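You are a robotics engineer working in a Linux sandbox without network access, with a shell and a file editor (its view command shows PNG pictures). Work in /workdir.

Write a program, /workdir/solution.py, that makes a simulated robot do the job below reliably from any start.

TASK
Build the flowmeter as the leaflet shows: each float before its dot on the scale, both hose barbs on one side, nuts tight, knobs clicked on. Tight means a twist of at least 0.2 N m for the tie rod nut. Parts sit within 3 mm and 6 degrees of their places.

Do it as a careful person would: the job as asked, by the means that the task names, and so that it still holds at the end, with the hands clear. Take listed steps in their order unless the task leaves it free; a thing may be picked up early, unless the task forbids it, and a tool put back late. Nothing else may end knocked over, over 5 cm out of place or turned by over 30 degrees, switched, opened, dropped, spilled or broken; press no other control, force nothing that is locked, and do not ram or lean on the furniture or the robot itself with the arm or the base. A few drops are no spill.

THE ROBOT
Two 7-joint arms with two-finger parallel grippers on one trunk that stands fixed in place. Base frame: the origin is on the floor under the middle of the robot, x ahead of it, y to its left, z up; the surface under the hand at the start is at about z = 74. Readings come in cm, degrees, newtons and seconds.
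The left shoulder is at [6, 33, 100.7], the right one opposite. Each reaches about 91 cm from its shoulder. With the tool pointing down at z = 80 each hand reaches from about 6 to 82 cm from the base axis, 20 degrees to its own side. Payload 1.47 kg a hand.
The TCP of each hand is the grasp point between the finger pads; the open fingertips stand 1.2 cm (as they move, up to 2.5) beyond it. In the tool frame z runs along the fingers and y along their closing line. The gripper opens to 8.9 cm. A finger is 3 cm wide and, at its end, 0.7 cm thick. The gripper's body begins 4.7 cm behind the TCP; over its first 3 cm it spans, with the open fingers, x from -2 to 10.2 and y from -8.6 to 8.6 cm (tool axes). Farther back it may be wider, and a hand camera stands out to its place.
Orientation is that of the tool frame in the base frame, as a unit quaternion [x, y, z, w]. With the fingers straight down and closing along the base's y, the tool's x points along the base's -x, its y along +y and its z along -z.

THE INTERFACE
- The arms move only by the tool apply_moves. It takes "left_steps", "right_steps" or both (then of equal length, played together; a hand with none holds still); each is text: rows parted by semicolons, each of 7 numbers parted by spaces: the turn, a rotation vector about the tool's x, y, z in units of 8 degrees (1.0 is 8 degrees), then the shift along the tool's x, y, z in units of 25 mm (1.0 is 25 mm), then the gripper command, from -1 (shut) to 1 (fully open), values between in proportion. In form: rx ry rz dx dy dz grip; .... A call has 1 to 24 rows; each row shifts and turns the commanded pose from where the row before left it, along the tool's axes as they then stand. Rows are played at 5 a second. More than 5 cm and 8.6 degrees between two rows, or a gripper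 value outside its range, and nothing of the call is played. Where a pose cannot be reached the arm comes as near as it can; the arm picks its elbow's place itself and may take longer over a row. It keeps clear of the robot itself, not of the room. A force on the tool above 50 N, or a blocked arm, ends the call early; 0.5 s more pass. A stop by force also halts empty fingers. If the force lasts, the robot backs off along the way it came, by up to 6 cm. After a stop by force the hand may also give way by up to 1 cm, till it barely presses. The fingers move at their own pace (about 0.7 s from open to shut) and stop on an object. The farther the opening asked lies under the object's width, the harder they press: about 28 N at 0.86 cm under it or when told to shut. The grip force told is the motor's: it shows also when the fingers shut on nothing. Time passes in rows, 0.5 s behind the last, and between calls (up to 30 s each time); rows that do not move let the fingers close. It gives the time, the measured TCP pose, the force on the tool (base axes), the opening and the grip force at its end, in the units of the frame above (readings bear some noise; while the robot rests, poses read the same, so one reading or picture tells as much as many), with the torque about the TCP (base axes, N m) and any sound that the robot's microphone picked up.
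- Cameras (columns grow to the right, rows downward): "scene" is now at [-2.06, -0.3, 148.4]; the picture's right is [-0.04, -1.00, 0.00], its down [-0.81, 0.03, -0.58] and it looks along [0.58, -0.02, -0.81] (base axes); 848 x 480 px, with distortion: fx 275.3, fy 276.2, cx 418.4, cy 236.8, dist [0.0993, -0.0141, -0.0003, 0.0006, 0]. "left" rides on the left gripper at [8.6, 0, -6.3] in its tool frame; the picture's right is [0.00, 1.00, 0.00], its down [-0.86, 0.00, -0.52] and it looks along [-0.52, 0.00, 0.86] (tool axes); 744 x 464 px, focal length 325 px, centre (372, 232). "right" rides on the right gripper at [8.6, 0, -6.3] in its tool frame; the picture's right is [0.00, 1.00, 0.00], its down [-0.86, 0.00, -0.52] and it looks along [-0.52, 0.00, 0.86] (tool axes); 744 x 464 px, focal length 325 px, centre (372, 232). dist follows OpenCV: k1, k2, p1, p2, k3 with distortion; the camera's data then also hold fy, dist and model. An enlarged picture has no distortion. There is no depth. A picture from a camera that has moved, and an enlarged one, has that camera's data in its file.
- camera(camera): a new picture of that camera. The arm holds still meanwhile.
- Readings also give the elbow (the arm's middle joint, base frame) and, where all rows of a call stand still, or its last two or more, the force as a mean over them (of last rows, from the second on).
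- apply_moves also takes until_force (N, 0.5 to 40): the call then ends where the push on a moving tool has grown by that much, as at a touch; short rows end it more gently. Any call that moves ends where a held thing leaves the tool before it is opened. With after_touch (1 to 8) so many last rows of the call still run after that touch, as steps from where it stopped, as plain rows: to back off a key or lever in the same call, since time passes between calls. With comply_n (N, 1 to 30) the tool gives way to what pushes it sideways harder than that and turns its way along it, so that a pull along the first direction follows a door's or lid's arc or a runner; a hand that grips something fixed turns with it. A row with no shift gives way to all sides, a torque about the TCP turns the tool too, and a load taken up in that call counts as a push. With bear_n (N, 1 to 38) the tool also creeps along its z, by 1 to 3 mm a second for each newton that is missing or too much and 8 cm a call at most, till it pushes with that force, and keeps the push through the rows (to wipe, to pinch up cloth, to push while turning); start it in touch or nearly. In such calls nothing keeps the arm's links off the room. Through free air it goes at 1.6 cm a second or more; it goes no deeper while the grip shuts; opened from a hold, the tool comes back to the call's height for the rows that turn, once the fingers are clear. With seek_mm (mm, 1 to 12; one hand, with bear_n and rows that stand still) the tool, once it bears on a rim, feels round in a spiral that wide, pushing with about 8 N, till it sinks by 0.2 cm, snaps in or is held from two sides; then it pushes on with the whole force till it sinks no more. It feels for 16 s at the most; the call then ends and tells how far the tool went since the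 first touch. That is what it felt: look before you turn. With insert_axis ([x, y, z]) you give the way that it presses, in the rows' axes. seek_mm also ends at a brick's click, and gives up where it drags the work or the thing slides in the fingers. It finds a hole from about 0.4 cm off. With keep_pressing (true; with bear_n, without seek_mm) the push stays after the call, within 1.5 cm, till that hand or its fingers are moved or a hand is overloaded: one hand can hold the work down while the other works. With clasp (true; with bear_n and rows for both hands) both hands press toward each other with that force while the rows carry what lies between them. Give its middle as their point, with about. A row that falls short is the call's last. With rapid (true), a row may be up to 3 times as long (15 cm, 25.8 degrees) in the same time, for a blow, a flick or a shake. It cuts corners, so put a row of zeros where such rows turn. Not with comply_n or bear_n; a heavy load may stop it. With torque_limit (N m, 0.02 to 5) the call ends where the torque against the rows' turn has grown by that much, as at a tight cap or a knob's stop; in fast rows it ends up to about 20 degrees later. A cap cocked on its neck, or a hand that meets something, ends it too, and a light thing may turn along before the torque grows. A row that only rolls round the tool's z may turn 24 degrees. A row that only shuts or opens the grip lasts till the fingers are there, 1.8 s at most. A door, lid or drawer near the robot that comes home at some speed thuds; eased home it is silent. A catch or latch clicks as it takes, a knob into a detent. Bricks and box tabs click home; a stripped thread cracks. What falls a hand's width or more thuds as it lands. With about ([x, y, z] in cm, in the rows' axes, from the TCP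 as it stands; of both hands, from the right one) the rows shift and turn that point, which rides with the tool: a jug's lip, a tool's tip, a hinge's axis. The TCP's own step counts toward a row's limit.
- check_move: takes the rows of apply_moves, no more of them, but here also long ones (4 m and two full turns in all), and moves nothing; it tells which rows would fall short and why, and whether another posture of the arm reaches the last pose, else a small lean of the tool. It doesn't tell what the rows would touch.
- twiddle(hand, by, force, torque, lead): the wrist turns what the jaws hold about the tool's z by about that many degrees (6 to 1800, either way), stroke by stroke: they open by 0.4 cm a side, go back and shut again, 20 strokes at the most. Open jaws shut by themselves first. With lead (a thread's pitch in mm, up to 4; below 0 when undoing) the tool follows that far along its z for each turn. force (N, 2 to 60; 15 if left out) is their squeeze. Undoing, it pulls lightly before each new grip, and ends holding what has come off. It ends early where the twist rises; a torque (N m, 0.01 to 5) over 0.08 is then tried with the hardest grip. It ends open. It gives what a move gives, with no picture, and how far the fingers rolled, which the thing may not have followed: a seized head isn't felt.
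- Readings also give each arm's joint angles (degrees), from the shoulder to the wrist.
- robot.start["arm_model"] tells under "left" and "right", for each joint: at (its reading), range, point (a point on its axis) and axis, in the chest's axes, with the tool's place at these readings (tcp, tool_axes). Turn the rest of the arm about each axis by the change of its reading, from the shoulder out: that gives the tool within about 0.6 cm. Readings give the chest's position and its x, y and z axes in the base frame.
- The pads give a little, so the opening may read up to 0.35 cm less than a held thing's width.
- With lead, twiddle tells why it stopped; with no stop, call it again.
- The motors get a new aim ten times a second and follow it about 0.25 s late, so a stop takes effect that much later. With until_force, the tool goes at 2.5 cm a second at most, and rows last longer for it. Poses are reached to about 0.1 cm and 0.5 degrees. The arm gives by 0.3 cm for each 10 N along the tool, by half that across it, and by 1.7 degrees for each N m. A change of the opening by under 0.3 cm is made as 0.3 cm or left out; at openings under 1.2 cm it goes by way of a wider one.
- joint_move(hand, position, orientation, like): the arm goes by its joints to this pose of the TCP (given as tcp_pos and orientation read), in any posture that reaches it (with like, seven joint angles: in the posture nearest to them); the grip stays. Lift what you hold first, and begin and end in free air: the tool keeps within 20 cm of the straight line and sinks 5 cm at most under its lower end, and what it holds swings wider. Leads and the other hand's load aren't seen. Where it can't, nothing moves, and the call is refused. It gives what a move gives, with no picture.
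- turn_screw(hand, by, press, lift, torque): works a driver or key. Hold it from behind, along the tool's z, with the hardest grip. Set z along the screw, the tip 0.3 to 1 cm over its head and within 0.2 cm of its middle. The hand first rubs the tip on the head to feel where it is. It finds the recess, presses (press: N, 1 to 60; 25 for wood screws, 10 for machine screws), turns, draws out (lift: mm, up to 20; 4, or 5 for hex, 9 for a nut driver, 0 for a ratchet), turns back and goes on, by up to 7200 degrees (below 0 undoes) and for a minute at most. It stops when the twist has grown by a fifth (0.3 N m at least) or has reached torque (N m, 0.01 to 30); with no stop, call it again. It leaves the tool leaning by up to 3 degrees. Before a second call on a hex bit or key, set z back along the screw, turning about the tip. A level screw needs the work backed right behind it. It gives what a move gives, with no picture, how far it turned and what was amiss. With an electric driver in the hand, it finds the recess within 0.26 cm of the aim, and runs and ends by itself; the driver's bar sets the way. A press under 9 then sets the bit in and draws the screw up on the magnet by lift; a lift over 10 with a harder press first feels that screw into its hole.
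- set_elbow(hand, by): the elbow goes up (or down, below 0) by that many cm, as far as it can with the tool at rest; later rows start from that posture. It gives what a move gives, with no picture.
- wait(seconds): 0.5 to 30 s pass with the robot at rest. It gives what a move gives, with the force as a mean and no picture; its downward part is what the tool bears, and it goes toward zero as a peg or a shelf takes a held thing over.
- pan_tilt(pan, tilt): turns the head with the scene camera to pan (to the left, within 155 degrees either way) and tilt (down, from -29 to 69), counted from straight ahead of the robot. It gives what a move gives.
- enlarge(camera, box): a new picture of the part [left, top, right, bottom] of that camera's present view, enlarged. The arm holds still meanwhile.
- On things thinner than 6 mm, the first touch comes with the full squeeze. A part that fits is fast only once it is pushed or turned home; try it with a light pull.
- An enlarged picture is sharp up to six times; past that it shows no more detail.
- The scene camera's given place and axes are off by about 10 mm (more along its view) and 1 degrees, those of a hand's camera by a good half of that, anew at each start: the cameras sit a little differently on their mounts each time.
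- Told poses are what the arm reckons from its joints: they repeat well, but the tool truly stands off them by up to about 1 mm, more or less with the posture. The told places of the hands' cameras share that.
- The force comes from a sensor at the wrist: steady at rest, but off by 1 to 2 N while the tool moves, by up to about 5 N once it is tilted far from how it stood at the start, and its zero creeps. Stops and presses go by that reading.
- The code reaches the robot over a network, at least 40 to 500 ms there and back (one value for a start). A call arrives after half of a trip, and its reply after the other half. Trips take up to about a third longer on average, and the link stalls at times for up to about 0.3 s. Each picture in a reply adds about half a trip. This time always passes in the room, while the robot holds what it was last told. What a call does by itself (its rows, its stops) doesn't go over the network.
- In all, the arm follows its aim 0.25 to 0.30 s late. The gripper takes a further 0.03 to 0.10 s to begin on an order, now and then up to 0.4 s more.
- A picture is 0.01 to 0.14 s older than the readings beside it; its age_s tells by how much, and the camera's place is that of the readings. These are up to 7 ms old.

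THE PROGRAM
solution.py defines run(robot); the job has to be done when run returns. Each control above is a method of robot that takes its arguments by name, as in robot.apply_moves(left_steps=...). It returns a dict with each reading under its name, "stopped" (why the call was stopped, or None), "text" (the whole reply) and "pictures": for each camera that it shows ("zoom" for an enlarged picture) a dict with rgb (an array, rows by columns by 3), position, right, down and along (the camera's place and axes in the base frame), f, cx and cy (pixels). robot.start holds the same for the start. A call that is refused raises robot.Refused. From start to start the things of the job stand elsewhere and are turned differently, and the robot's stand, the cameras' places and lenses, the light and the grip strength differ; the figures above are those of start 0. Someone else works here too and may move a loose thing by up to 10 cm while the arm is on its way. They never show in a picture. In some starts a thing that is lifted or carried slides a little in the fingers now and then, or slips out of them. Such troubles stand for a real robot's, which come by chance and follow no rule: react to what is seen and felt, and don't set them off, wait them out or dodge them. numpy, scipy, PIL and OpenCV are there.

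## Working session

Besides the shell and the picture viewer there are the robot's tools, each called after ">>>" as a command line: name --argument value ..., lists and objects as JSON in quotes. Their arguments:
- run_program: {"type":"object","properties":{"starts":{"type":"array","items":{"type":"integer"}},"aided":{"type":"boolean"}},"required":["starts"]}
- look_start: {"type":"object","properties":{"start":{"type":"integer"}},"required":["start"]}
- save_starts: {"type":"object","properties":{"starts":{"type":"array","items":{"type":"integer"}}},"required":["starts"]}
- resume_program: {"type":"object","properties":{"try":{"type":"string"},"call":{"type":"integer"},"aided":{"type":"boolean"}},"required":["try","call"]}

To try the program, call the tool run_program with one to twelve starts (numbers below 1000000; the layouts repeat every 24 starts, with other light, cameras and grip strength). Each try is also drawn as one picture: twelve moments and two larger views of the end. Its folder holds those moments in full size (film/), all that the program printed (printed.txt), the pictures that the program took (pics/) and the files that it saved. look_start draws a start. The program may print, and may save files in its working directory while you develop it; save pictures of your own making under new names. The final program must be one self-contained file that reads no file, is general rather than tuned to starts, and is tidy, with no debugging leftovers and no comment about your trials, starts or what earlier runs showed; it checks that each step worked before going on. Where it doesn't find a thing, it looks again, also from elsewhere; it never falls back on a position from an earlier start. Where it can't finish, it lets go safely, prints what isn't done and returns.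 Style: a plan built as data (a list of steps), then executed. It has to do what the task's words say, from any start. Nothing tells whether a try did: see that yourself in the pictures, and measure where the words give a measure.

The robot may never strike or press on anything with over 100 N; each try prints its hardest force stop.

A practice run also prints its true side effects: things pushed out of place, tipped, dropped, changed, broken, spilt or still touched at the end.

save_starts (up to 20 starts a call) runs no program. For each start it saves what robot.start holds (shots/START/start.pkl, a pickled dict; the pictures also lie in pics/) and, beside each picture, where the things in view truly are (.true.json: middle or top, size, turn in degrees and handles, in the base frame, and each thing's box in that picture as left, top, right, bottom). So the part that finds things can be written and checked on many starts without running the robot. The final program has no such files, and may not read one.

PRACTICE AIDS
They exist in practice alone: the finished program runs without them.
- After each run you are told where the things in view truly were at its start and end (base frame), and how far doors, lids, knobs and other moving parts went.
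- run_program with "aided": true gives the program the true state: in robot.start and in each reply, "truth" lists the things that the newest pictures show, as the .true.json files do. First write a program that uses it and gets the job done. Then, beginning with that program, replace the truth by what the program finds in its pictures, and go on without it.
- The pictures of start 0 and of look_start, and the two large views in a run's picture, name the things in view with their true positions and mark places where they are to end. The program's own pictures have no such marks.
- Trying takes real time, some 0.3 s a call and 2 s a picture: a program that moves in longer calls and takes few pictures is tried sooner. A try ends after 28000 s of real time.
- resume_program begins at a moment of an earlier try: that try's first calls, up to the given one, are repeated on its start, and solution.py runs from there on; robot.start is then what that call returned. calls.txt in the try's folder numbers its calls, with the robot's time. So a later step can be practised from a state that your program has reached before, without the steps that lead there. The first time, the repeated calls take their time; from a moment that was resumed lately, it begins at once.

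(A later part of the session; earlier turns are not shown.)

```bash
cd /workdir && cat src/01*.py src/02*.py
```

```text
"""Builds the flowmeter of the leaflet. Lengths are in cm, angles in degrees, forces in N."""
import copy
from contextlib import suppress
from dataclasses import dataclass, replace
from functools import cached_property, lru_cache, partial

import cv2
import numpy as np
from scipy.spatial import ConvexHull, cKDTree
from scipy.spatial.transform import Rotation


class Setback(Exception):
    """Something did not go as meant. The step may be tried again."""


# ---------------------------------------------------------------- frames and solids

X, Y, Z = np.eye(3)


def unit(v):
    v = np.asarray(v, float)
    return v / np.maximum(np.linalg.norm(v, axis=-1, keepdims=True), 1e-12)


def wrap(angle):
    return (angle + 180.0) % 360.0 - 180.0


def grid(*axes):
    """All combinations of the given values, one in each row."""
    return np.stack(np.meshgrid(*axes, indexing="ij"), -1).reshape(-1, len(axes)).astype(float)


def spaced(low, high, step):
    return np.linspace(low, high, int(np.ceil(abs(high - low) / step)) + 1)


def frame(position=(0, 0, 0), rotation=None):
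    pose = np.eye(4)
    pose[:3, 3] = position
    if rotation is not None:
        pose[:3, :3] = rotation
    return pose


def shift(x=0.0, y=0.0, z=0.0):
    return frame((x, y, z))


def turn(axis, angle=1.0):
    """The turn by the rotation vector axis * angle."""
    return frame(rotation=cv2.Rodrigues(np.radians(np.asarray(axis, float) * angle))[0])


def nudge(twist):
    """A motion from its three shifts and three turns."""
    return shift(*twist[:3]) @ turn(twist[3:])


def nudges(twists):
    motions = np.tile(np.eye(4), (len(twists), 1, 1))
    motions[:, :3, :3] = Rotation.from_rotvec(twists[:, 3:], degrees=True).as_matrix()
    motions[:, :3, 3] = twists[:, :3]
    return motions


def flat(x, y, z, heading=0.0):
    return shift(x, y, z) @ turn(Z, heading)


def inverse(pose):
    return np.linalg.inv(pose)


def carry(pose, points):
    """The points as moved by one pose, or by each of many."""
    offset = pose[:3, 3] if pose.ndim == 2 else pose[:, None, :3, 3]
    return np.asarray(points, float) @ np.swapaxes(pose[..., :3, :3], -1, -2) + offset


def heading_of(vector):
    return float(np.degrees(np.arctan2(vector[1], vector[0])))


def angle_between(a, b):
    return np.degrees(np.arccos(np.clip(unit(a) @ unit(b), -1, 1)))


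def rotation_vector(pose):
    return Rotation.from_matrix(pose[..., :3, :3]).as_rotvec(degrees=True)


def apart(a, b):
    """The distance and the angle between two poses."""
    return np.linalg.norm(a[:3, 3] - b[:3, 3]), np.linalg.norm(rotation_vector(inverse(a) @ b))


def between(a, b, share):
    return frame(a[:3, 3] + share * (b[:3, 3] - a[:3, 3]), (a @ turn(rotation_vector(inverse(a) @ b), share))[:3, :3])


def segment(a, b, step):
    """Points along a straight edge, with their directions."""
    a, b = np.asarray(a, float), np.asarray(b, float)
    count = max(2, int(np.linalg.norm(b - a) / step + 0.37))
    along = (np.arange(count)[:, None] + 0.5) / count
    return a + along * (b - a), np.tile(unit(b - a), (count, 1))


def circle(radius, height, step):
    count = max(12, int(2 * np.pi * radius / step + 0.37))
    angle = np.arange(count) * 2 * np.pi / count
    cos, sin = np.cos(angle), np.sin(angle)
    return (np.column_stack([radius * cos, radius * sin, np.full(count, height)]),
            np.column_stack([-sin, cos, np.zeros(count)]))


class Box:
    """A solid. Unless it is edged its edges are not looked for; if it is clear it hides nothing."""

    def __init__(self, xs, ys, zs, pose=np.eye(4), edged=True, clear=False):
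        self.low, self.high = np.sort([xs, ys, zs], axis=1).T.astype(float)
        self.pose, self.edged, self.clear = pose, edged, clear

    def distance(self, points):
        out = np.maximum(self.low - points, points - self.high)
        return np.linalg.norm(np.maximum(out, 0), axis=-1) + np.minimum(out.max(-1), 0)

    def edges(self, eye, step):
        corners = grid(*zip(self.low, self.high))
        return [segment(corners[a], corners[a | bit], step) for a in range(8) for bit in (1, 2, 4) if not a & bit]

    def surface(self, step):
        points = grid(*(spaced(low, high, step) for low, high in zip(self.low, self.high)))
        return points[self.distance(points) > -1e-6]


class Lathe:
    """A solid turned about z. Its profile lists (radius, height) anticlockwise."""

    def __init__(self, profile, pose=np.eye(4), edged=True, clear=False):
        self.profile = np.array(profile, float)
        self.pose, self.edged, self.clear = pose, edged, clear
        self.sides = [(a, b) for a, b in zip(self.profile, np.roll(self.profile, -1, 0)) if a[0] or b[0]]
        radius, height = self.profile.T
        self.low = np.array([-radius.max(), -radius.max(), height.min()])
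        self.high = np.array([radius.max(), radius.max(), height.max()])

    def distance(self, points):
        radius, height = np.hypot(points[..., 0], points[..., 1]), points[..., 2]
        nearest, inside = np.full(radius.shape, np.inf), np.zeros(radius.shape, bool)
        for a, b in self.sides:
            (dr, dh), r, h = b - a, radius - a[0], height - a[1]
            along = np.clip((r * dr + h * dh) / (dr * dr + dh * dh), 0, 1)
            nearest = np.minimum(nearest, (r - along * dr) ** 2 + (h - along * dh) ** 2)
            if dh:
                inside ^= ((a[1] > height) != (b[1] > height)) & (r < h * dr / dh)
        return np.sqrt(nearest) * np.where(inside, -1, 1)

    def edges(self, eye, step):
        found = [circle(radius, height, step) for radius, height in self.profile if radius]
        bearing, away = np.arctan2(eye[1], eye[0]), np.hypot(eye[0], eye[1])
        for a, b in self.sides:
            dr, dh = b - a
            if dh > 0 and abs(cos := (a[0] + dr / dh * (eye[2] - a[1])) / (away + 1e-9)) < 1:
                for angle in (bearing - np.arccos(cos), bearing + np.arccos(cos)):
                    out = np.array([np.cos(angle), np.sin(angle), 0])
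                    found.append(segment(a[0] * out + a[1] * Z, b[0] * out + b[1] * Z, step))
        return found

    def surface(self, step):
        return np.vstack([circle(*(a + share * (b - a)), step)[0] for a, b in self.sides
                          for share in spaced(0, 1, step / np.linalg.norm(b - a))[1:]])


def cylinder(radius, bottom, top, pose=np.eye(4), **options):
    return Lathe([(0, bottom), (radius, bottom), (radius, top), (0, top)], pose, **options)


class Ring:
    """A round edge on a surface."""

    def __init__(self, radius, pose):
        self.radius, self.pose = radius, pose

    def edges(self, eye, step):
        return [circle(self.radius, 0.0, step)]


class Line:
    """Straight edges on a surface, from point to point."""

    def __init__(self, *points, pose=np.eye(4)):
        self.points, self.pose = points, pose

    def edges(self, eye, step):
        return [segment(a, b, step) for a, b in zip(self.points, self.points[1:])]


def oblong(xs, ys, pose):
    return Line(*[(xs[i], ys[j], 0) for i, j in ((0, 0), (1, 0), (1, 1), (0, 1), (0, 0))], pose=pose)


class Shape:
    """Solids, and marks on them that show as further edges."""

    def __init__(self, solids, marks=()):
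        self.solids, self.marks = list(solids), list(marks)
        self.opaque = [solid for solid in self.solids if not solid.clear]
        self.corners = np.vstack([carry(s.pose, grid(*zip(s.low, s.high))) for s in self.solids])
        self.low, self.high = self.corners.min(0), self.corners.max(0)
        self.middle, self.radius = (self.low + self.high) / 2, np.linalg.norm(self.high - self.low) / 2

    def joined(self, others):
        """This shape together with others, given as (shape, pose in this one's frame)."""
        def moved(piece, pose):
            piece = copy.copy(piece)
            piece.pose = pose @ piece.pose
            return piece

        return Shape(self.solids + [moved(solid, pose) for shape, pose in others for solid in shape.solids],
                     self.marks + [moved(mark, pose) for shape, pose in others for mark in shape.marks])

    @cached_property
    def hulls(self):
        """For each solid, points that span it."""
        return [carry(s.pose, s.surface(30.0 if isinstance(s, Box) else 0.6)) for s in self.solids]

    @cached_property
    def cloud(self):
        """Points all over the surface."""
        return np.vstack([carry(s.pose, s.surface(max(0.6, self.radius / 25))) for s in self.solids])

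    def distance(self, points, solids=None):
        return np.min([s.distance((points - s.pose[:3, 3]) @ s.pose[:3, :3]) for s in solids or self.solids], axis=0)

    def edges(self, eye, step):
        """Points on all edges and outlines as seen from eye, their directions, and which lie on marks."""
        points, directions, marked = [], [], []
        for piece in [solid for solid in self.solids if solid.edged] + self.marks:
            for p, d in piece.edges(carry(inverse(piece.pose), eye), step):
                points.append(carry(piece.pose, p))
                directions.append(d @ piece.pose[:3, :3].T)
                marked.append(np.full(len(p), piece in self.marks))
        return np.vstack(points), np.vstack(directions), np.concatenate(marked)

    def hides(self, points, eye, first=0.03):
        """Whether the shape stands between each point and the eye."""
        hidden = np.zeros(len(points), bool)
        rays, length = unit(eye - points), np.linalg.norm(eye - points, axis=1)
        nearest = np.einsum("ij,ij->i", self.middle - points, rays)
        miss = np.linalg.norm(points + np.maximum(nearest, 0)[:, None] * rays - self.middle, axis=1)
        gone, end = np.maximum(first, nearest - self.radius), np.minimum(length, nearest + self.radius)
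        live = np.flatnonzero(miss < self.radius)
        for count in range(40):
            if not len(live) or not self.opaque:
                break
            gap = self.distance(points[live] + gone[live, None] * rays[live], self.opaque)
            hidden[live] = gap < -0.003
            gone[live] += np.maximum(gap, 0.02 + 0.015 * count)
            live = live[~hidden[live] & (gone[live] < end[live])]
        return hidden


# ---------------------------------------------------------------- the things of the job, and the gripper

TABLE = 74.0
TAN, GREY, DARK, WHITE, GREEN, BLUE, RED, GOLD = (1 << k for k in range(8))
NEUTRAL = GREY | DARK | WHITE
COLUMNS, RODS, SLOT = (-3.8, 0.0, 3.8), (-8.0, 8.0), 2.7
FLOOR, DECK, SHOULDER, ROD_TOP = 2.2, 3.6, 13.3, 16.5


@dataclass(eq=False)
class Kind:
    """A sort of thing. Its frame lies at the middle of its bottom; x points to a barb, y to the back."""
    name: str
    shape: Shape
    colour: int = 0           # of a small round part
    patches: tuple = ()       # (points, colours) by which a large thing is searched
    tell: tuple = ()          # (points, colours) that tell which way round it stands
    headings: tuple = (0,)    # turns about z that leave its outline much the same
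    holds: tuple = ()         # (kind, pose) of what stands in it at first
    width: float = 0.0        # between the fingers
    opening: float = 0.0      # the opening with which it is approached
    release: float = 0.0      # the opening that lets it go
    zone: tuple = (0.0, 0.0)  # the heights between which it is held
    offsets: tuple = (0.0,)   # the places along x where it may be held
    round: bool = True


@dataclass(eq=False)
class Thing:
    kind: Kind
    pose: np.ndarray
    on: "Thing" = None    # what it stands in or on, if not the table
    seat: "Seat" = None   # where it has been built in
    lost: bool = False    # it is no longer where it was last seen

    @property
    def middle(self):
        return carry(self.pose, self.kind.shape.middle)


@dataclass(eq=False)
class Seat:
    """A place for a part. Heights count from the table."""
    kind: Kind
    place: tuple         # where the part ends up, in the base's frame
    mouth: float         # the height at which it meets what takes it
    level: float         # the fingers stay above this height...
    rim: float = np.inf  # ...within this distance of the part's axis
    into: Kind = None    # the part that takes it, if not the base
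    drop: float = 0.0    # how far above its end it is let go
    lean: float = 70.0   # how far the hand may lean
    firm: bool = True    # whether it is lowered until it bears on something
    push: float = 8.0    # the force at which the lowering ends


def around(half_length, half_width, sides=slice(None)):
    """Points on the table in front of a footprint, at its ends and behind it."""
    along, across = spaced(-half_length, half_length, 2.5), spaced(-half_width, half_width, 2.5)
    rows = [grid(along, [-half_width - 1.2], [0]), grid([-half_length - 1.5, half_length + 1.5], across, [0]),
            grid(along, [half_width + 1.2], [0])]
    return np.vstack(rows[sides])


def turned(name, profile, colour, **options):
    return Kind(name, Shape([Lathe(profile)]), colour, **options)


def plate(name, clear):
    return Kind(name, Shape([Box((-5.5, 5.5), (-0.2, 0.2), (0, 10.6), clear=clear)]), width=0.4, opening=2.0,
                release=1.3, zone=(9.2, 10.6), offsets=(-2.7, -2.3, -1.9, -1.5, -1.1, 1.1, 1.5, 1.9, 2.3, 2.7),
                round=False)


ALONG_X = turn(Y, 90)
BASE = Kind("base", Shape(
    [Box((-10.48, 10.48), (-4.97, 4.97), (0, 1.15)), Box((-9.5, 9.5), (-3.4, 3.4), (1.15, DECK))]
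    + [Lathe([(0, DECK), (0.89, DECK), (0.89, SHOULDER), (0.4, SHOULDER), (0.4, 16.25), (0.3, ROD_TOP), (0, ROD_TOP)],
             shift(x)) for x in RODS]
    + [cylinder(0.4, 9.5, 11.5, shift(z=2.4) @ ALONG_X, edged=False, clear=True)],
    [Ring(radius, shift(x, 0, DECK - depth)) for x in COLUMNS for radius, depth in ((1.56, 0), (1.41, 0.16))]
    + [oblong((-5.6, 5.6), (y - 0.385, y + 0.385), shift(z=DECK)) for y in (-SLOT, SLOT)]),
    patches=((grid(spaced(-9, 9, 3), (-2.6, 0, 2.6), [DECK]), NEUTRAL),
             (grid(spaced(-9.7, 9.7, 4), (-4.3, 4.3), [1.15]), GREY | DARK),
             (grid(RODS, [0], (6, 9, 12)), DARK), (around(10.5, 5.5), TAN)),
    tell=(grid((10.2, 10.6, 11.0), [0], (2.4, 2.55)), GOLD), headings=(0, 180))
BLOCK = Kind("valve block", Shape(
    [Box((-9.48, 9.48), (-1.59, 1.59), (0, 2.4))]
    + [Lathe([(0, 2.4), (0.8, 2.4), (0.8, 2.82), (0.295, 2.82), (0.295, 3.68), (0.19, 3.8), (0, 3.8)], shift(x))
       for x in COLUMNS]
    + [cylinder(0.4, 9.5, 11.5, shift(z=1.2) @ ALONG_X, edged=False, clear=True)],
    [Ring(0.445, shift(x, 0, 2.4)) for x in RODS]),
    patches=((grid(spaced(-8.7, 8.7, 2), (-1, 1), [2.4]), NEUTRAL | GOLD), (grid(COLUMNS, (-0.5, 0.5), [2.8]), GOLD),
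             (around(10, 2.2), TAN)),
    tell=(grid((10.2, 10.6, 11.0), [0], (1.2, 1.35)), GOLD), headings=(0, 180),
    width=3.2, opening=4.4, release=4.0, zone=(0.4, 2.4), offsets=(0.0, -2.0, 2.0), round=False)
DOTS = grid(COLUMNS, [-0.2], [9.55])
SCALE, GUARD = plate("scale plate", False), plate("tube guard", True)
TUBE = Kind("flow tube", Shape(
    [cylinder(0.99, 0, 8.9), cylinder(1.0, 8.9, 10.5, edged=False, clear=True)],
    [Ring(1.0, shift(z=height)) for height in (2.0, 2.52, 10.0, 10.39)]),
    width=2.0, opening=4.0, release=2.8, zone=(8.0, 10.5))
ROD = Kind("tie rod", Shape([cylinder(0.89, DECK, SHOULDER), cylinder(0.4, SHOULDER, ROD_TOP)]),
           width=1.79, opening=4.2, release=4.2, zone=(10.6, SHOULDER))
CUP = turned("seal cup", [(0.4, 0), (1.376, 0), (1.376, 2.3), (1.18, 2.3), (1.035, 2.16), (1.035, 0.4), (0.4, 0.4)],
             GREEN, width=1.9, opening=4.2, release=3.3, zone=(0.2, 2.3))
FLOATS = [turned(f"{name} float", [(0, 0), (0.38, 0), (0.59, 0.39), (0.59, 2.1), (0.49, 2.2), (0, 2.2)],
                 colour, width=1.2, opening=2.8, release=2.0, zone=(0.45, 2.1))
          for name, colour in (("blue", BLUE), ("red", RED), ("gold", GOLD))]
STOP = turned("float stop", [(0, 0), (0.52, 0), (0.68, 0.12), (0.68, 0.7), (1, 0.7), (1, 1.6), (0.8, 1.8), (0, 1.8)],
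              WHITE, width=2.0, opening=3.6, release=2.8, zone=(0.7, 1.6))
NUT = turned("nut", [(0.476, 0), (0.85, 0), (0.85, 0.39), (1.27, 0.39), (1.27, 1.39), (0.476, 1.39)],
             GOLD, width=2.55, opening=4.1, release=3.4, zone=(0.39, 1.39))
KNOB = turned("knob", [(0.4, 0), (0.973, 0), (0.973, 1.53), (0.853, 1.69), (0, 1.69), (0, 1.1), (0.4, 1.1)],
              DARK, width=2.0, opening=3.6, release=2.8, zone=(0.2, 1.53))
SMALL = [CUP, *FLOATS, STOP, NUT, KNOB]

PEGS = [shift(x, 6.5, 1.5) for x in (-6.5, 0, 6.5)]
RACK = Kind("rack", Shape(
    [Box((-9.5, 9.5), (-9.5, 9.5), (0, 1.5))] + [cylinder(0.65, 0, 2.4, peg, edged=False, clear=True) for peg in PEGS],
    [Ring(0.63, shift(x, y, 1.5)) for x in (-6.5, 0, 6.5) for y in (-7.0, -0.5)]),
    patches=((grid(spaced(-8.5, 8.5, 3), spaced(-8.5, 8.5, 3), [1.5]), GREY | DARK), (around(9.5, 9.5), TAN)),
    headings=(0, 90, 180, 270), holds=tuple((TUBE, peg) for peg in PEGS))
STAND = Kind("stand", Shape(
    [Box((-6, 6), (-4, 4), (0, 0.6))]
    + [Box((-6, 6), (side * inner, side * outer), (0.6, 2.4)) for side in (-1, 1)
       for inner, outer in ((1.6, 2.54), (3.08, 4))]),
    patches=((grid(spaced(-5, 5, 2.5), (-3.5, -1.5, 0.5), [2]), GREY | DARK),
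             (grid((-4.8, -2, 2, 4.8), [2.6], (7.5, 9, 10.5)), WHITE | GREY), (around(6, 4), TAN)),
    tell=(np.vstack([DOTS + (x, 2.8, 0.6) for x in (-0.3, 0, 0.3)]), BLUE | RED | GOLD),
    holds=((GUARD, shift(0, -2.8, 0.6)), (SCALE, shift(0, 2.8, 0.6))))
BOARD = turn(X, 60)
LEAFLET = Kind("leaflet", Shape(
    [Box((-21.2, 21.2), (0, 30.4), (-0.3, 0), BOARD), Box((-21.2, 21.2), (15, 19.5), (0, 25), edged=False, clear=True),
     Box((-21.2, 21.2), (7, 15), (0, 11), edged=False, clear=True)],
    [oblong((5.6, 19.5), (1.3, 7.85), BOARD)]),
    patches=((carry(BOARD, grid((-20.4, -10, 0, 10, 20.4), (0.6, 9, 18.5, 27.5), [0])), WHITE),
             (carry(BOARD, grid(spaced(6.5, 18.5, 3), (2, 7), [0])), GREY | DARK),
             (grid(spaced(-20, 20, 4), [-1.5], [0]), TAN), (grid((-23.5, 23.5), (1, 4, 7), [0]), TAN)))
LARGE = [LEAFLET, RACK, BASE, STAND, BLOCK]

FULL_OPENING = 8.87
BODY = Shape([Box((-2.7, 2.7), (-5.2, 5.2), (-9, -4.7)), Box((-3.7, 3.7), (-5.3, 5.3), (-18, -9)),
              cylinder(4.6, -30, -18), Box((-5.5, -3), (-1.7, 1.7), (-12, -8.3)),
              Box((3, 8.5), (-1, 1), (-12.3, -8)), Box((7.5, 11.1), (-1.4, 1.4), (-9.8, -6.3))])
FINGERS_DOWN = turn(Y, 180)
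MOUNT = frame((8.6, 0, -6.3), np.column_stack([Y, unit((-0.856, 0, -0.517)), unit((-0.517, 0, 0.856))]))


def fingertip(opening):
    """How far the fingertips stand beyond the TCP."""
    return np.sqrt(5.41 ** 2 - (opening / 2 - 0.92) ** 2) - 2.89


@lru_cache(maxsize=64)
def fingers(opening):
    """The fingers and their links, marked where the hand's own camera sees sharp edges."""
    tip, half, solids, marks = fingertip(opening), opening / 2, [], []
    for side in (-1, 1):
        at = shift(0, side * half, tip)
        solids += [Box((-x, x), (side * inner, side * outer), heights, at, edged=False) for x, inner, outer, heights in (
            (1.57, 0, 0.7, (-4.1, 0)), (0.85, 0.7, 1.35, (-4.1, -0.9)), (1.35, 0.2, 2.4, (-5.3, -3.9)),
            (1.35, 0.2, min(5.2 - 0.05 * opening, 8.6 - half), (-8.5 - tip, -5.1)))]
        marks += [Line(*[(x, side * y, z) for x, y, z in line], pose=at) for line in (
            ((1.574, 0.7, -0.5), (1.574, 0.7, -3.6)), ((1.454, 0.25, -0.143), (1.454, 0.6, -0.143)),
            ((1.457, 0, -0.7), (1.457, 0, -3.4)), ((-1.457, 0, -0.7), (-1.457, 0, -3.4)),
            ((1, 0, -0.17), (-1, 0, -0.17)))]
    return Shape(solids, marks)
```

```bash
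cd /workdir && cat src/05*.py src/06*.py
```

```text
# ---------------------------------------------------------------- the arm's joints

JOINT_MARGIN = 8.0
FULL_STRETCH = 63.5


class Chain:
    """The joints of one arm. Postures are arrays of seven angles; all methods take many at once."""

    def __init__(self, model, chest):
        self.at, self.range = np.array(model["at"]), np.array(model["range"])
        self.points = carry(chest, model["point"])
        self.axes = unit(np.array(model["axis"]) @ chest[:3, :3].T)
        self.tool = chest @ frame(model["tcp"], Rotation.from_matrix(np.transpose(model["tool_axes"])).as_matrix())
        self.shoulder = self.points[0]
        self.cross = np.array([np.cross(np.eye(3), axis) for axis in self.axes])

    def forward(self, postures):
        """The tool's poses, and each joint's point and axis."""
        count = len(postures)
        rotation, offset = np.tile(np.eye(3), (count, 1, 1)), np.zeros((count, 3))
        points, axes = np.empty((count, 7, 3)), np.empty((count, 7, 3))
        angles = np.radians(postures - self.at)[..., None, None]
        for k, cross in enumerate(self.cross):
            points[:, k], axes[:, k] = rotation @ self.points[k] + offset, rotation @ self.axes[k]
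            rotation = rotation @ (np.eye(3) + np.sin(angles[:, k]) * cross + (1 - np.cos(angles[:, k])) * cross @ cross)
            offset = points[:, k] - rotation @ self.points[k]
        poses = np.tile(np.eye(4), (count, 1, 1))
        poses[:, :3, :3], poses[:, :3, 3] = rotation, offset
        return poses @ self.tool, points, axes

    def solve(self, poses, seeds=None):
        """Postures with the elbow up for these poses, and the strain of each: infinite if it is out of reach."""
        poses = np.asarray(poses).reshape(-1, 4, 4)
        if seeds is None:
            away = poses[:, :3, 3] - 20 * poses[:, :3, 2] - self.shoulder
            postures = np.tile([0.0, 10.0, 0.0, 100.0, 0.0, 80.0, 0.0], (len(poses), 1))
            postures[:, 0] = np.degrees(np.arctan2(away[:, 1], away[:, 0])) * np.sign(self.axes[0, 2])
            tool, _, axes = self.forward(postures)
            wanted = poses[:, :3, 0]
            postures[:, 6] = np.degrees(np.arctan2((np.cross(tool[:, :3, 0], wanted) * axes[:, 6]).sum(1),
                                                   (tool[:, :3, 0] * wanted).sum(1)))
        else:
            postures = np.array(np.broadcast_to(seeds, (len(poses), 7)), float)
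        low, high = self.range[:, 0] + JOINT_MARGIN, self.range[:, 1] - JOINT_MARGIN
        for count in range(30):
            tool, points, axes = self.forward(postures)
            error = np.hstack([poses[:, :3, 3] - tool[:, :3, 3], 20 * np.radians(rotation_vector(
                poses[:, :3, :3] @ tool[:, :3, :3].transpose(0, 2, 1)))])
            size = np.linalg.norm(error, axis=1)
            if size.max() < 0.02 and count > 5:
                break
            slopes = np.concatenate([np.cross(axes, tool[:, None, :3, 3] - points), 20 * axes], axis=2)
            back = slopes @ np.linalg.inv(slopes.transpose(0, 2, 1) @ slopes + 2 * np.eye(6))
            pull = -np.radians(postures) * (0, 0, 0.6, 0, 0.15, 0, 0) * (count < 18 and seeds is None)
            wish = error * np.minimum(1, 15 / (size + 1e-9))[:, None] - np.einsum("nji,nj->ni", slopes, pull)
            postures += np.degrees(np.clip(np.einsum("nji,ni->nj", back, wish) + pull, -0.5, 0.5))
            postures[:, 6] = wrap(postures[:, 6])
            postures[:, :6] = np.clip(postures[:, :6], low[:6], high[:6])
        stretch = np.linalg.norm(points[:, 4] - self.shoulder, axis=1)
        spare = np.minimum(postures - low, high - postures)
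        strain = 2 * (np.maximum(stretch - 55, 0) / 8) ** 2 + (np.maximum(1 - spare[:, 3:] / 45, 0) ** 2).sum(1)
        reached = (size < 0.1) & (stretch < FULL_STRETCH) & (spare[:, 6] > 15)
        return postures, np.where(reached, strain + (postures[:, 4] / 90) ** 2, np.inf)


# ---------------------------------------------------------------- planning

SPINS = np.array([turn(Z, angle) for angle in range(0, 360, 15)])
LOOK_HEIGHT, ROD_LOOK_HEIGHT = 4.5, 7.0
SIDESTEPS = np.vstack([[0, 0]] + [circle(radius, 0, 100)[0][:, :2] for radius in (3, 6, 10, 15)])
PAD_EDGE = np.vstack([grid(spaced(-1.57, 1.57, 0.3), [0], [0]), grid((-1.57, 1.57), [0], spaced(-3, 0, 0.3))])


@dataclass
class Goal:
    """A part is to be let go in one of these poses. It comes from above. The other fields are as for a Seat."""
    poses: np.ndarray
    level: float = TABLE
    rim: float = np.inf
    lean: float = 65.0
    firm: bool = True
    push: float = 3.0
    entry: float = 0.4  # how far it goes down after it meets what takes it
    slack: float = 1.0  # how much higher it may come to rest
    seat: Seat = None

    @property
    def hover(self):
        return self.entry + 2.2


@dataclass
class Transfer:
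    """One hand takes a thing at the pose pick, carries it in the pose hold, and lets it go at the pose place."""
    cost: float
    arm: "Arm"
    thing: Thing
    hold: np.ndarray
    pick: np.ndarray
    place: np.ndarray
    goal: Goal


@dataclass
class Course:
    """A tow of the base: the rod's x, the bearing and the length. Things in the way must first leave the ground."""
    rod: float
    bearing: float
    length: float
    arm: "Arm"
    grip: np.ndarray
    in_the_way: list
    ground: np.ndarray


def spun(kind, pose):
    """The poses that are the same to a part and leave the fingers' closing line level."""
    poses = pose @ SPINS if kind.round else pose[None]
    return poses[np.abs(poses[:, 2, 1]) < max(0.2, np.abs(poses[:, 2, 1]).min() + 0.01)]


def seat_goal(seat, base):
    entry = seat.mouth - seat.place[2] - seat.drop
    return Goal(spun(seat.kind, base @ shift(*seat.place) @ shift(z=seat.drop)), base[2, 3] + seat.level, seat.rim,
                seat.lean, seat.firm, seat.push, entry, np.clip(0.45 * entry, 0.3, 0.45), seat)


def lean_of(poses):
    return np.degrees(np.arccos(np.clip(-poses[..., 2, 2], -1, 1)))


def alike(poses, pose, angle):
    """Which of the poses are near that pose and turned from it by less than the angle."""
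    return ((np.linalg.norm(poses[:, :3, 3] - pose[:3, 3], axis=1) < 9)
            & (np.linalg.norm(rotation_vector(inverse(pose) @ poses), axis=1) < angle))


class Space:
    """The room that things, the table and the robot's shoulders leave to an arm."""

    def __init__(self, bench, arms, without=()):
        self.things = bench.cloud(without)
        column = cylinder(10, 62, 108).surface(2.5)
        self.cloud = np.vstack([self.things] + [column + arm.chain.shoulder * (1, 1, 0) for arm in arms])

    def gap(self, shape, pose, above=-np.inf, within=3.0):
        """How near a shape comes to anything that is higher than above."""
        points = self.cloud[(np.linalg.norm(self.cloud - carry(pose, shape.middle), axis=1) < shape.radius + within)
                            & (self.cloud[:, 2] > above)]
        points = (points - pose[:3, 3]) @ pose[:3, :3]
        points = points[np.all((points > shape.low - within) & (points < shape.high + within), axis=1)]
        to_table = carry(pose, shape.corners)[:, 2].min() - TABLE if above < TABLE - 1 else within
        return min(shape.distance(points).min(initial=within), to_table)

    def arm_gap(self, chain, posture):
        """How near the forearm and the wrist come to things or to the table."""
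        joints = chain.forward(posture[None])[1][0]
        centres = joints[4] + spaced(0, 1, 0.34)[:, None] * (joints[3] - joints[4])
        to_things = np.linalg.norm(self.things[::5, None] - centres, axis=2).min(initial=20)
        return min(to_things, centres[:, 2].min() - TABLE) - 6.5

    def at_work(self, pose, opening):
        """The hand's least gap where it comes straight down to work. The fingers may come close to what is below."""
        tips = carry(pose, fingers(opening).corners)[:, 2].min()
        return min(self.gap(fingers(opening), pose, above=tips - 0.05), self.gap(BODY, pose) - 0.6)

    def under_way(self, pose, opening, load):
        """The least gap of the hand and of what it holds."""
        shapes = [(fingers(opening), pose), (BODY, pose)] + ([(load.kind.shape, pose @ load.pose)] if load else [])
        return min(self.gap(shape, at) for shape, at in shapes)

    def sight(self, eye, focus):
        """A cost for things near a line of sight, and for a line that is nearly level."""
        ray, offsets = unit(eye - focus), self.things - focus
        along = offsets @ ray
        amid = (along > 2.2) & (along < np.linalg.norm(eye - focus))
        miss = np.linalg.norm(offsets[amid] - along[amid, None] * ray, axis=1).min(initial=2.0)
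        return (2 - miss) ** 2 + (max(0, angle_between(ray, Z) - 65) / 12) ** 2


@dataclass
class Site:
    """Where a hand is to work: its opening, from how much higher it looks first, at what, and an easy lean."""
    opening: float
    raised: float
    focus: np.ndarray
    easy_lean: float

    @classmethod
    def of_thing(cls, thing):
        return cls(thing.kind.opening, LOOK_HEIGHT, carry(thing.pose, np.mean(thing.kind.zone) * Z), 35)

    @classmethod
    def of_goal(cls, goal, kind):
        return cls(kind.release, goal.hover, goal.poses[0, :3, 3] + goal.entry * Z, 22)

    def rate(self, arm, poses, shunned):
        """Postures for these poses of the hand, and their costs. Poses near shunned ones cost more."""
        postures, costs = np.zeros((len(poses), 7)), np.full(len(poses), np.inf)
        near = np.linalg.norm(carry(poses, [-24.7 * Z])[:, 0] - arm.chain.shoulder, axis=1) < FULL_STRETCH + 8
        if near.any():
            postures[near], low = arm.chain.solve(poses[near])
            costs[near] = (low + arm.chain.solve(shift(z=self.raised) @ poses[near], postures[near])[1]) / 2
        costs += (lean_of(poses) / self.easy_lean) ** 2 + 0.15 * (lean_of(poses) > 3) + 25 * np.abs(poses[:, 2, 1])
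        costs += 0.002 * np.abs(postures[:, 6] - arm.posture[6]) + 0.6 * ~alike(poses, arm.aim, 5)
        return postures, costs + 2.0 * sum(alike(poses, pose, 35) for pose in shunned)

    def cheapest(self, space, arm, poses, postures, costs, bound):
        """The best of these poses once the hand's room and view are counted, as (cost, pose)."""
        best = (bound, None)
        for index in np.argsort(costs):
            if costs[index] >= best[0]:
                break
            gap, eye = space.at_work(poses[index], self.opening), (poses[index] @ MOUNT)[:3, 3] + self.raised * Z
            cost = costs[index] + 2.5 * max(0, 1.2 - gap) ** 2 + space.sight(eye, self.focus) if gap > 0.1 else np.inf
            if cost < best[0] and space.arm_gap(arm.chain, postures[index]) > 1.5:
                best = (cost, poses[index])
        return best


def best_hold(kind, pitch, limits):
    """The hold with that pitch that gets the most of a part between the pads, and that length.

    Each limit (the part's pose, level, rim) keeps the pads above that level within rim of the part's axis.
    """
    pitched = turn(Y, 180 + pitch)
    tips = grid(spaced(-1.6, 1.6, 0.08), [0], spaced(kind.zone[0] - 0.8, kind.zone[1] + 0.6, 0.05))
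    edges = tips[:, None] + carry(pitched, PAD_EDGE)
    free = np.ones(len(tips), bool)
    for pose, level, rim in limits:
        free &= ((edges @ pose[2, :3] + pose[2, 3] > level + 0.17) | (np.abs(edges[..., 0]) > rim)).all(1)
    axis = (grid([0], [0], spaced(*kind.zone, 0.05)) - tips[:, None]) @ pitched[:3, :3]
    covered = (np.abs(axis[..., 0]) < 1.35) & (axis[..., 2] < -0.1) & (axis[..., 2] > -3.6)
    lengths = 0.05 * covered.sum(1) * free
    middles = (axis * covered[..., None]).sum(1) / np.maximum(covered.sum(1), 1)[:, None]
    best = np.argmax(np.minimum(lengths, 1) + 0.3 * lengths - 0.2 * np.abs(middles[:, 0]) + 0.05 * middles[:, 2])
    return inverse(frame(tips[best]) @ pitched @ shift(z=-fingertip(kind.width))), lengths[best]


def grips(thing, goal):
    """The ways to hold a thing for a goal, each as (cost, hold, the hand's poses at the start, those at the goal)."""
    kind, starts = thing.kind, spun(thing.kind, thing.pose)
    if kind in (SCALE, GUARD):
        starts = np.array([thing.pose @ turn(X, roll) for roll in (0, -4.5, 4.5)])
    for flip, pitch in grid((0,) if kind.round else (0, 180), np.arange(-180, 180, 7.5)):
        facing = turn(Z, flip) @ turn(Y, 180 + pitch)
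        begin, end = starts[lean_of(starts @ facing) < 65], goal.poses[lean_of(goal.poses @ facing) < goal.lean]
        if not len(begin) or not len(end):
            continue
        hold, length = best_hold(kind, pitch, [(begin[0] @ turn(Z, flip), TABLE, np.inf),
                                               (end[0] @ turn(Z, flip), goal.level, goal.rim)])
        for offset in kind.offsets if length > 0.28 else ():
            held = hold @ turn(Z, flip) @ shift(-offset)
            if BODY.distance(carry(held, kind.shape.cloud)).min() > 0.5:
                cost = 2 * max(0, 1 - length) + 0.1 * abs(offset)
                yield cost, held, begin @ inverse(held), end @ inverse(held)


def plan_route(space, arm, goal, opening):
    """Legs, each a list of poses, that take the hand from where it is to the goal: up, across and down."""
    def gap(pose):
        return space.under_way(pose, opening, arm.load)

    def climb(pose, posture, height):
        """A pose at that height that is reached in a straight line, and its posture."""
        rise, need = max(0.0, height - pose[2, 3]), np.clip(gap(pose) - 0.35, 0.05, 1.2)
        vias = np.array([shift(*offset, rise) @ pose for offset in SIDESTEPS])
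        postures, strain = arm.chain.solve(vias, posture)
        for index in np.argsort(strain + np.linalg.norm(SIDESTEPS, axis=1) / 2)[:min(12, np.isfinite(strain).sum())]:
            shares = spaced(0, 1, 1.5 / (apart(pose, vias[index])[0] + 1e-3))[1:]
            if gap(vias[index]) > 2 and all(gap(between(pose, vias[index], share)) > need for share in shares):
                return vias[index], postures[index]
        return None

    end, strain = arm.chain.solve(goal)
    if np.isinf(strain[0]):
        raise Setback("a pose is out of reach")
    lowest = max(goal[2, 3], arm.aim[2, 3]) if arm.load else TABLE + ROD_TOP + 5
    for height in lowest + np.array([0, 2, 4, 6, 8, 11, 14, 17, 21, 26]):
        up, down = climb(arm.aim, arm.posture, height), climb(goal, end[0], height)
        if not up or not down:
            continue
        postures = up[1] + spaced(0, 1, 3 / (np.abs(down[1] - up[1]).max() + 1))[1:, None] * (down[1] - up[1])
        across = list(arm.chain.forward(postures)[0])[:-1]
        if all(gap(pose) > 2 for pose in across) and all(space.arm_gap(arm.chain, q) > 2 for q in postures[::3]):
            return [[up[0]], across + [down[0]], [goal]]
    raise Setback("there is no free way for the hand")


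def tow(rod, bearing, length):
    """How the base moves when the rod at x = rod is drawn along a straight way: the rest follows like a trailer."""
    lag = np.degrees(2 * np.arctan(np.tan(np.radians(bearing / 2)) * np.exp(-length / 12.5)))
    return flat(rod, 0, 0, bearing) @ shift(length * np.sign(rod)) @ turn(Z, -lag) @ shift(-rod)


TOW_LENGTHS = np.arange(2, 21, 2)
TOWS = grid(RODS, range(-105, 106, 15), TOW_LENGTHS)
TOW_MOTIONS = np.array([tow(*row) for row in TOWS])
FOOTPRINT = Box((-11, 11), (-5, 5), (-1, 1))


class Planner:
    """Chooses hands, holds and poses. It avoids hand poses near the shunned ones, which have led to setbacks."""

    def __init__(self, bench, arms):
        self.bench, self.arms, self.shunned = bench, arms, []

    def space(self, *without):
        return Space(self.bench, self.arms, without)

    def nearest_arm(self, point):
        return min(self.arms, key=lambda arm: np.linalg.norm(arm.chain.shoulder - point))

    def transfer(self, thing, goal, bound=25.0):
        """The best way for one hand to bring a thing to a goal, or None."""
        ways, best, options = list(grips(thing, goal)), None, []
        if not ways:
            return None
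        space, start, end = self.space(thing), Site.of_thing(thing), Site.of_goal(goal, thing.kind)
        for arm in self.arms:
            rated = []
            for site, column in ((start, 2), (end, 3)):
                poses = np.concatenate([way[column] for way in ways])
                cuts = np.cumsum([len(way[column]) for way in ways])[:-1]
                rated.append(zip(*(np.split(values, cuts) for values in (poses, *site.rate(arm, poses, self.shunned)))))
            options += [(way[0] + 0.4 * arm.parked, arm, way[1], *ends) for way, *ends in zip(ways, *rated)]
        options.sort(key=lambda option: option[0] + option[3][2].min() + option[4][2].min())
        for cost, arm, hold, picks, places in options:
            if cost + picks[2].min() + places[2].min() >= bound:
                break
            placing, place = end.cheapest(space, arm, *places, bound - cost - picks[2].min())
            if place is not None:
                picking, pick = start.cheapest(space, arm, *picks, bound - cost - placing)
                if pick is not None:
                    bound = cost + placing + picking
                    best = Transfer(bound, arm, thing, hold, pick, place, goal)
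        return best

    def placing(self, arm, goal):
        """The best pose in which a hand lets go of its load at a goal, or None."""
        poses, site = goal.poses @ inverse(arm.load.pose), Site.of_goal(goal, arm.load.kind)
        poses = poses[lean_of(poses) < goal.lean + 10]
        if len(poses):
            return site.cheapest(self.space(), arm, poses, *site.rate(arm, poses, self.shunned), np.inf)[1]
        return None

    def lookout(self, arm, point):
        """A pose of the hand for a close look at a point."""
        poses = np.concatenate([frame(point + 2.5 * Z) @ SPINS @ turn(Y, 180 + pitch) @ shift(z=-2.5)
                                for pitch in (-30, -15, 0, 15, 30)])
        site = Site(arm.opening, 0.0, point, 35)
        _, pose = site.cheapest(self.space(), arm, poses, *site.rate(arm, poses, self.shunned + [arm.aim]), np.inf)
        if pose is None:
            raise Setback("there is no room for a close look")
        return pose

    # -- halts on the table

    def halts(self, thing, stance, toward, keep_out=np.zeros((0, 3)), drop=0.0):
        """Goals on bare parts of the table where a thing may be put down on its way to a point, the handiest first."""
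        bench, shape = self.bench, thing.kind.shape
        spots = GROUND[bench.bare & (bench.inland(GROUND) > 3)][::5]
        headings = range(0, 360 if stance == 90 or not thing.kind.round else 1, 30)
        poses = np.array([resting(thing.kind, stance, 0, 0, heading) for heading in headings])
        spine = carry(poses, grid(spaced(shape.low[0], shape.high[0], 3), [0], [0])) + spots[:, None, None]
        taken = cKDTree(np.vstack([bench.cloud([thing])[::3], keep_out])[:, :2])
        room = np.minimum(taken.query(spine[..., :2])[0] - shape.high[1], bench.inland(spine) - 2).min(-1)
        costs = 0.3 * np.maximum(0, 8 - room.max(1)) ** 1.5 + 0.02 * np.linalg.norm(spots - thing.middle, axis=1)
        for point in (thing.middle, toward):
            costs += ((np.linalg.norm((spots - self.nearest_arm(point).chain.shoulder)[:, :2], axis=1) - 50) / 12) ** 2
        costs[room.max(1) < 2] = np.inf
        for _ in range(8):
            if np.isfinite(costs).any():
                best = np.argmin(costs)
                costs[np.linalg.norm(spots - spots[best], axis=1) < 6] = np.inf
                roomy = shift(*spots[best, :2], drop) @ poses[room[best] >= np.clip(room[best].max() - 1, 2, 4)]
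                yield Goal(np.concatenate([spun(thing.kind, pose) for pose in roomy]), firm=not drop)

    def detour(self, thing, goal):
        """A transfer on the table after which a part can be brought to its goal, or None."""
        now, was = stance_of(thing.pose), thing.pose
        if thing.kind in (SCALE, GUARD):
            return None
        for stance, drop in {0: [(0, 0.0)], 90: [(90, 0.0), (0, 0.7)], 180: [(90, 0.7), (180, 0.0)]}[now]:
            for halt in self.halts(thing, stance, goal.poses[0, :3, 3], drop=drop):
                options, groups = [], min(6, len(halt.poses)) if stance == 90 or not thing.kind.round else 1
                for poses in np.array_split(halt.poses, groups):
                    if first := self.transfer(thing, replace(halt, poses=poses)):
                        thing.pose = shift(z=-drop) @ first.place @ first.hold
                        second = self.transfer(thing, goal)
                        thing.pose = was
                        if second or now == 180:
                            options.append((first.cost + (second.cost if second else 25), first))
                if options:
                    return min(options, key=lambda option: option[0])[1]
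        return None

    def clearing(self, thing, toward, keep_out):
        """A transfer that takes a thing off the ground that is to be kept free, or None."""
        transfers = (self.transfer(thing, halt) for halt in self.halts(thing, stance_of(thing.pose), toward, keep_out))
        return next(filter(None, transfers), None)

    # -- drawing the base within reach

    def remoteness(self, poses):
        """For poses of the base: a cost for its rods, columns and slots being far from the arms that serve them."""
        def beyond(points, reach, source=None):
            away = [np.linalg.norm((carry(poses, points) - arm.chain.shoulder)[..., :2], axis=-1)
                    for arm in ([self.nearest_arm(source.middle)] if source else self.arms)]
            return (np.maximum(np.min(away, axis=0) - reach, 0) ** 2).sum(-1)

        return (beyond(grid(RODS, [0], [0]), 61.5) + beyond(grid(COLUMNS, [0], [0]), 72, self.bench.one(RACK))
                + beyond(grid([0], (-SLOT, SLOT), [0]), 64, self.bench.one(STAND)))

    def tow_series(self, base):
        """Series of one or two rows of TOWS that are worth their effort, the best first, with the things they sweep."""
        others = [thing for thing in self.bench.things if thing is not base and not thing.on]
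        outlines = [1.5 * np.unique(np.round(carry(thing.pose, thing.kind.shape.cloud) * (1, 1, 0) / 1.5), axis=0)
                    for thing in others]
        points, firsts = np.vstack(outlines) + TABLE * Z, np.cumsum([0] + [len(outline) for outline in outlines[:-1]])
        tolls = np.array([5 if thing.kind.colour else 12 if thing.kind is BLOCK else 1e4 for thing in others])

        def gaps(poses):
            return np.minimum.reduceat(FOOTPRINT.distance(carry(inverse(poses), points)), firsts, axis=-1)

        def onward(pose, swept):
            """For each tow from a pose: where the base ends, the things swept by then, and the cost of both."""
            poses = pose @ TOW_MOTIONS
            over_the_rim = self.bench.inland(carry(poses, FOOTPRINT.surface(30))).min(1) < 1.5
            hits = np.column_stack([gaps(poses) < margins, over_the_rim]).reshape(-1, len(TOW_LENGTHS), len(others) + 1)
            hits = np.logical_or.accumulate(hits, axis=1).reshape(len(poses), -1)
            swept = swept | hits[:, :-1]
            return poses, swept, self.remoteness(poses) + swept @ tolls + 1e4 * hits[:, -1]

        margins = np.minimum([10 if thing.kind is LEAFLET else 2.5 for thing in others], gaps(base.pose) - 0.5)
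        series, efforts, worth = [], 3 + 0.1 * TOWS[:, 2], self.remoteness(base.pose) - 3
        for first, (pose, swept, cost) in enumerate(zip(*onward(base.pose, False))):
            if swept @ tolls + efforts[first] < worth and cost < 1e4:
                _, both, costs = onward(pose, swept)
                second = np.argmin(costs + efforts)
                series += [(cost + efforts[first], [first], swept),
                           (costs[second] + efforts[first] + efforts[second], [first, second], both[second])]
        return [(TOWS[rows], [thing for thing, hit in zip(others, swept) if hit])
                for cost, rows, swept in sorted(series, key=lambda entry: entry[0]) if cost < worth]

    def course(self, base):
        """The next tow that brings the base nearer, or None if there is no need or no way."""
        space = self.space()
        for tows, swept in self.tow_series(base)[:20]:
            rod = Thing(ROD, base.pose @ shift(tows[0, 0]))
            way = carry(base.pose @ tow(*tows[0]), tows[0, 0] * X) - rod.pose[:3, 3]
            poses = np.concatenate([begin for _, _, begin, _ in grips(rod, Goal(spun(ROD, rod.pose), lean=50))])
            site, options = replace(Site.of_thing(rod), raised=ROD_LOOK_HEIGHT), []
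            for arm in self.arms:
                postures, costs = site.rate(arm, poses, self.shunned)
                costs += site.rate(arm, shift(*way) @ poses, ())[1]
                options.append((*site.cheapest(space, arm, poses, postures, costs, 30.0), arm))
            _, grip, arm = min(options, key=lambda option: option[0])
            if grip is not None:
                passed = [base.pose]
                for x, bearing, length in tows:
                    passed += [passed[-1] @ tow(x, bearing, part) for part in spaced(0, length, 2)]
                ground = carry(np.array(passed), FOOTPRINT.surface(2.0) * (1.1, 1.2, 0)).reshape(-1, 3)
                return Course(*tows[0], arm, grip, swept, ground)
        return None
```

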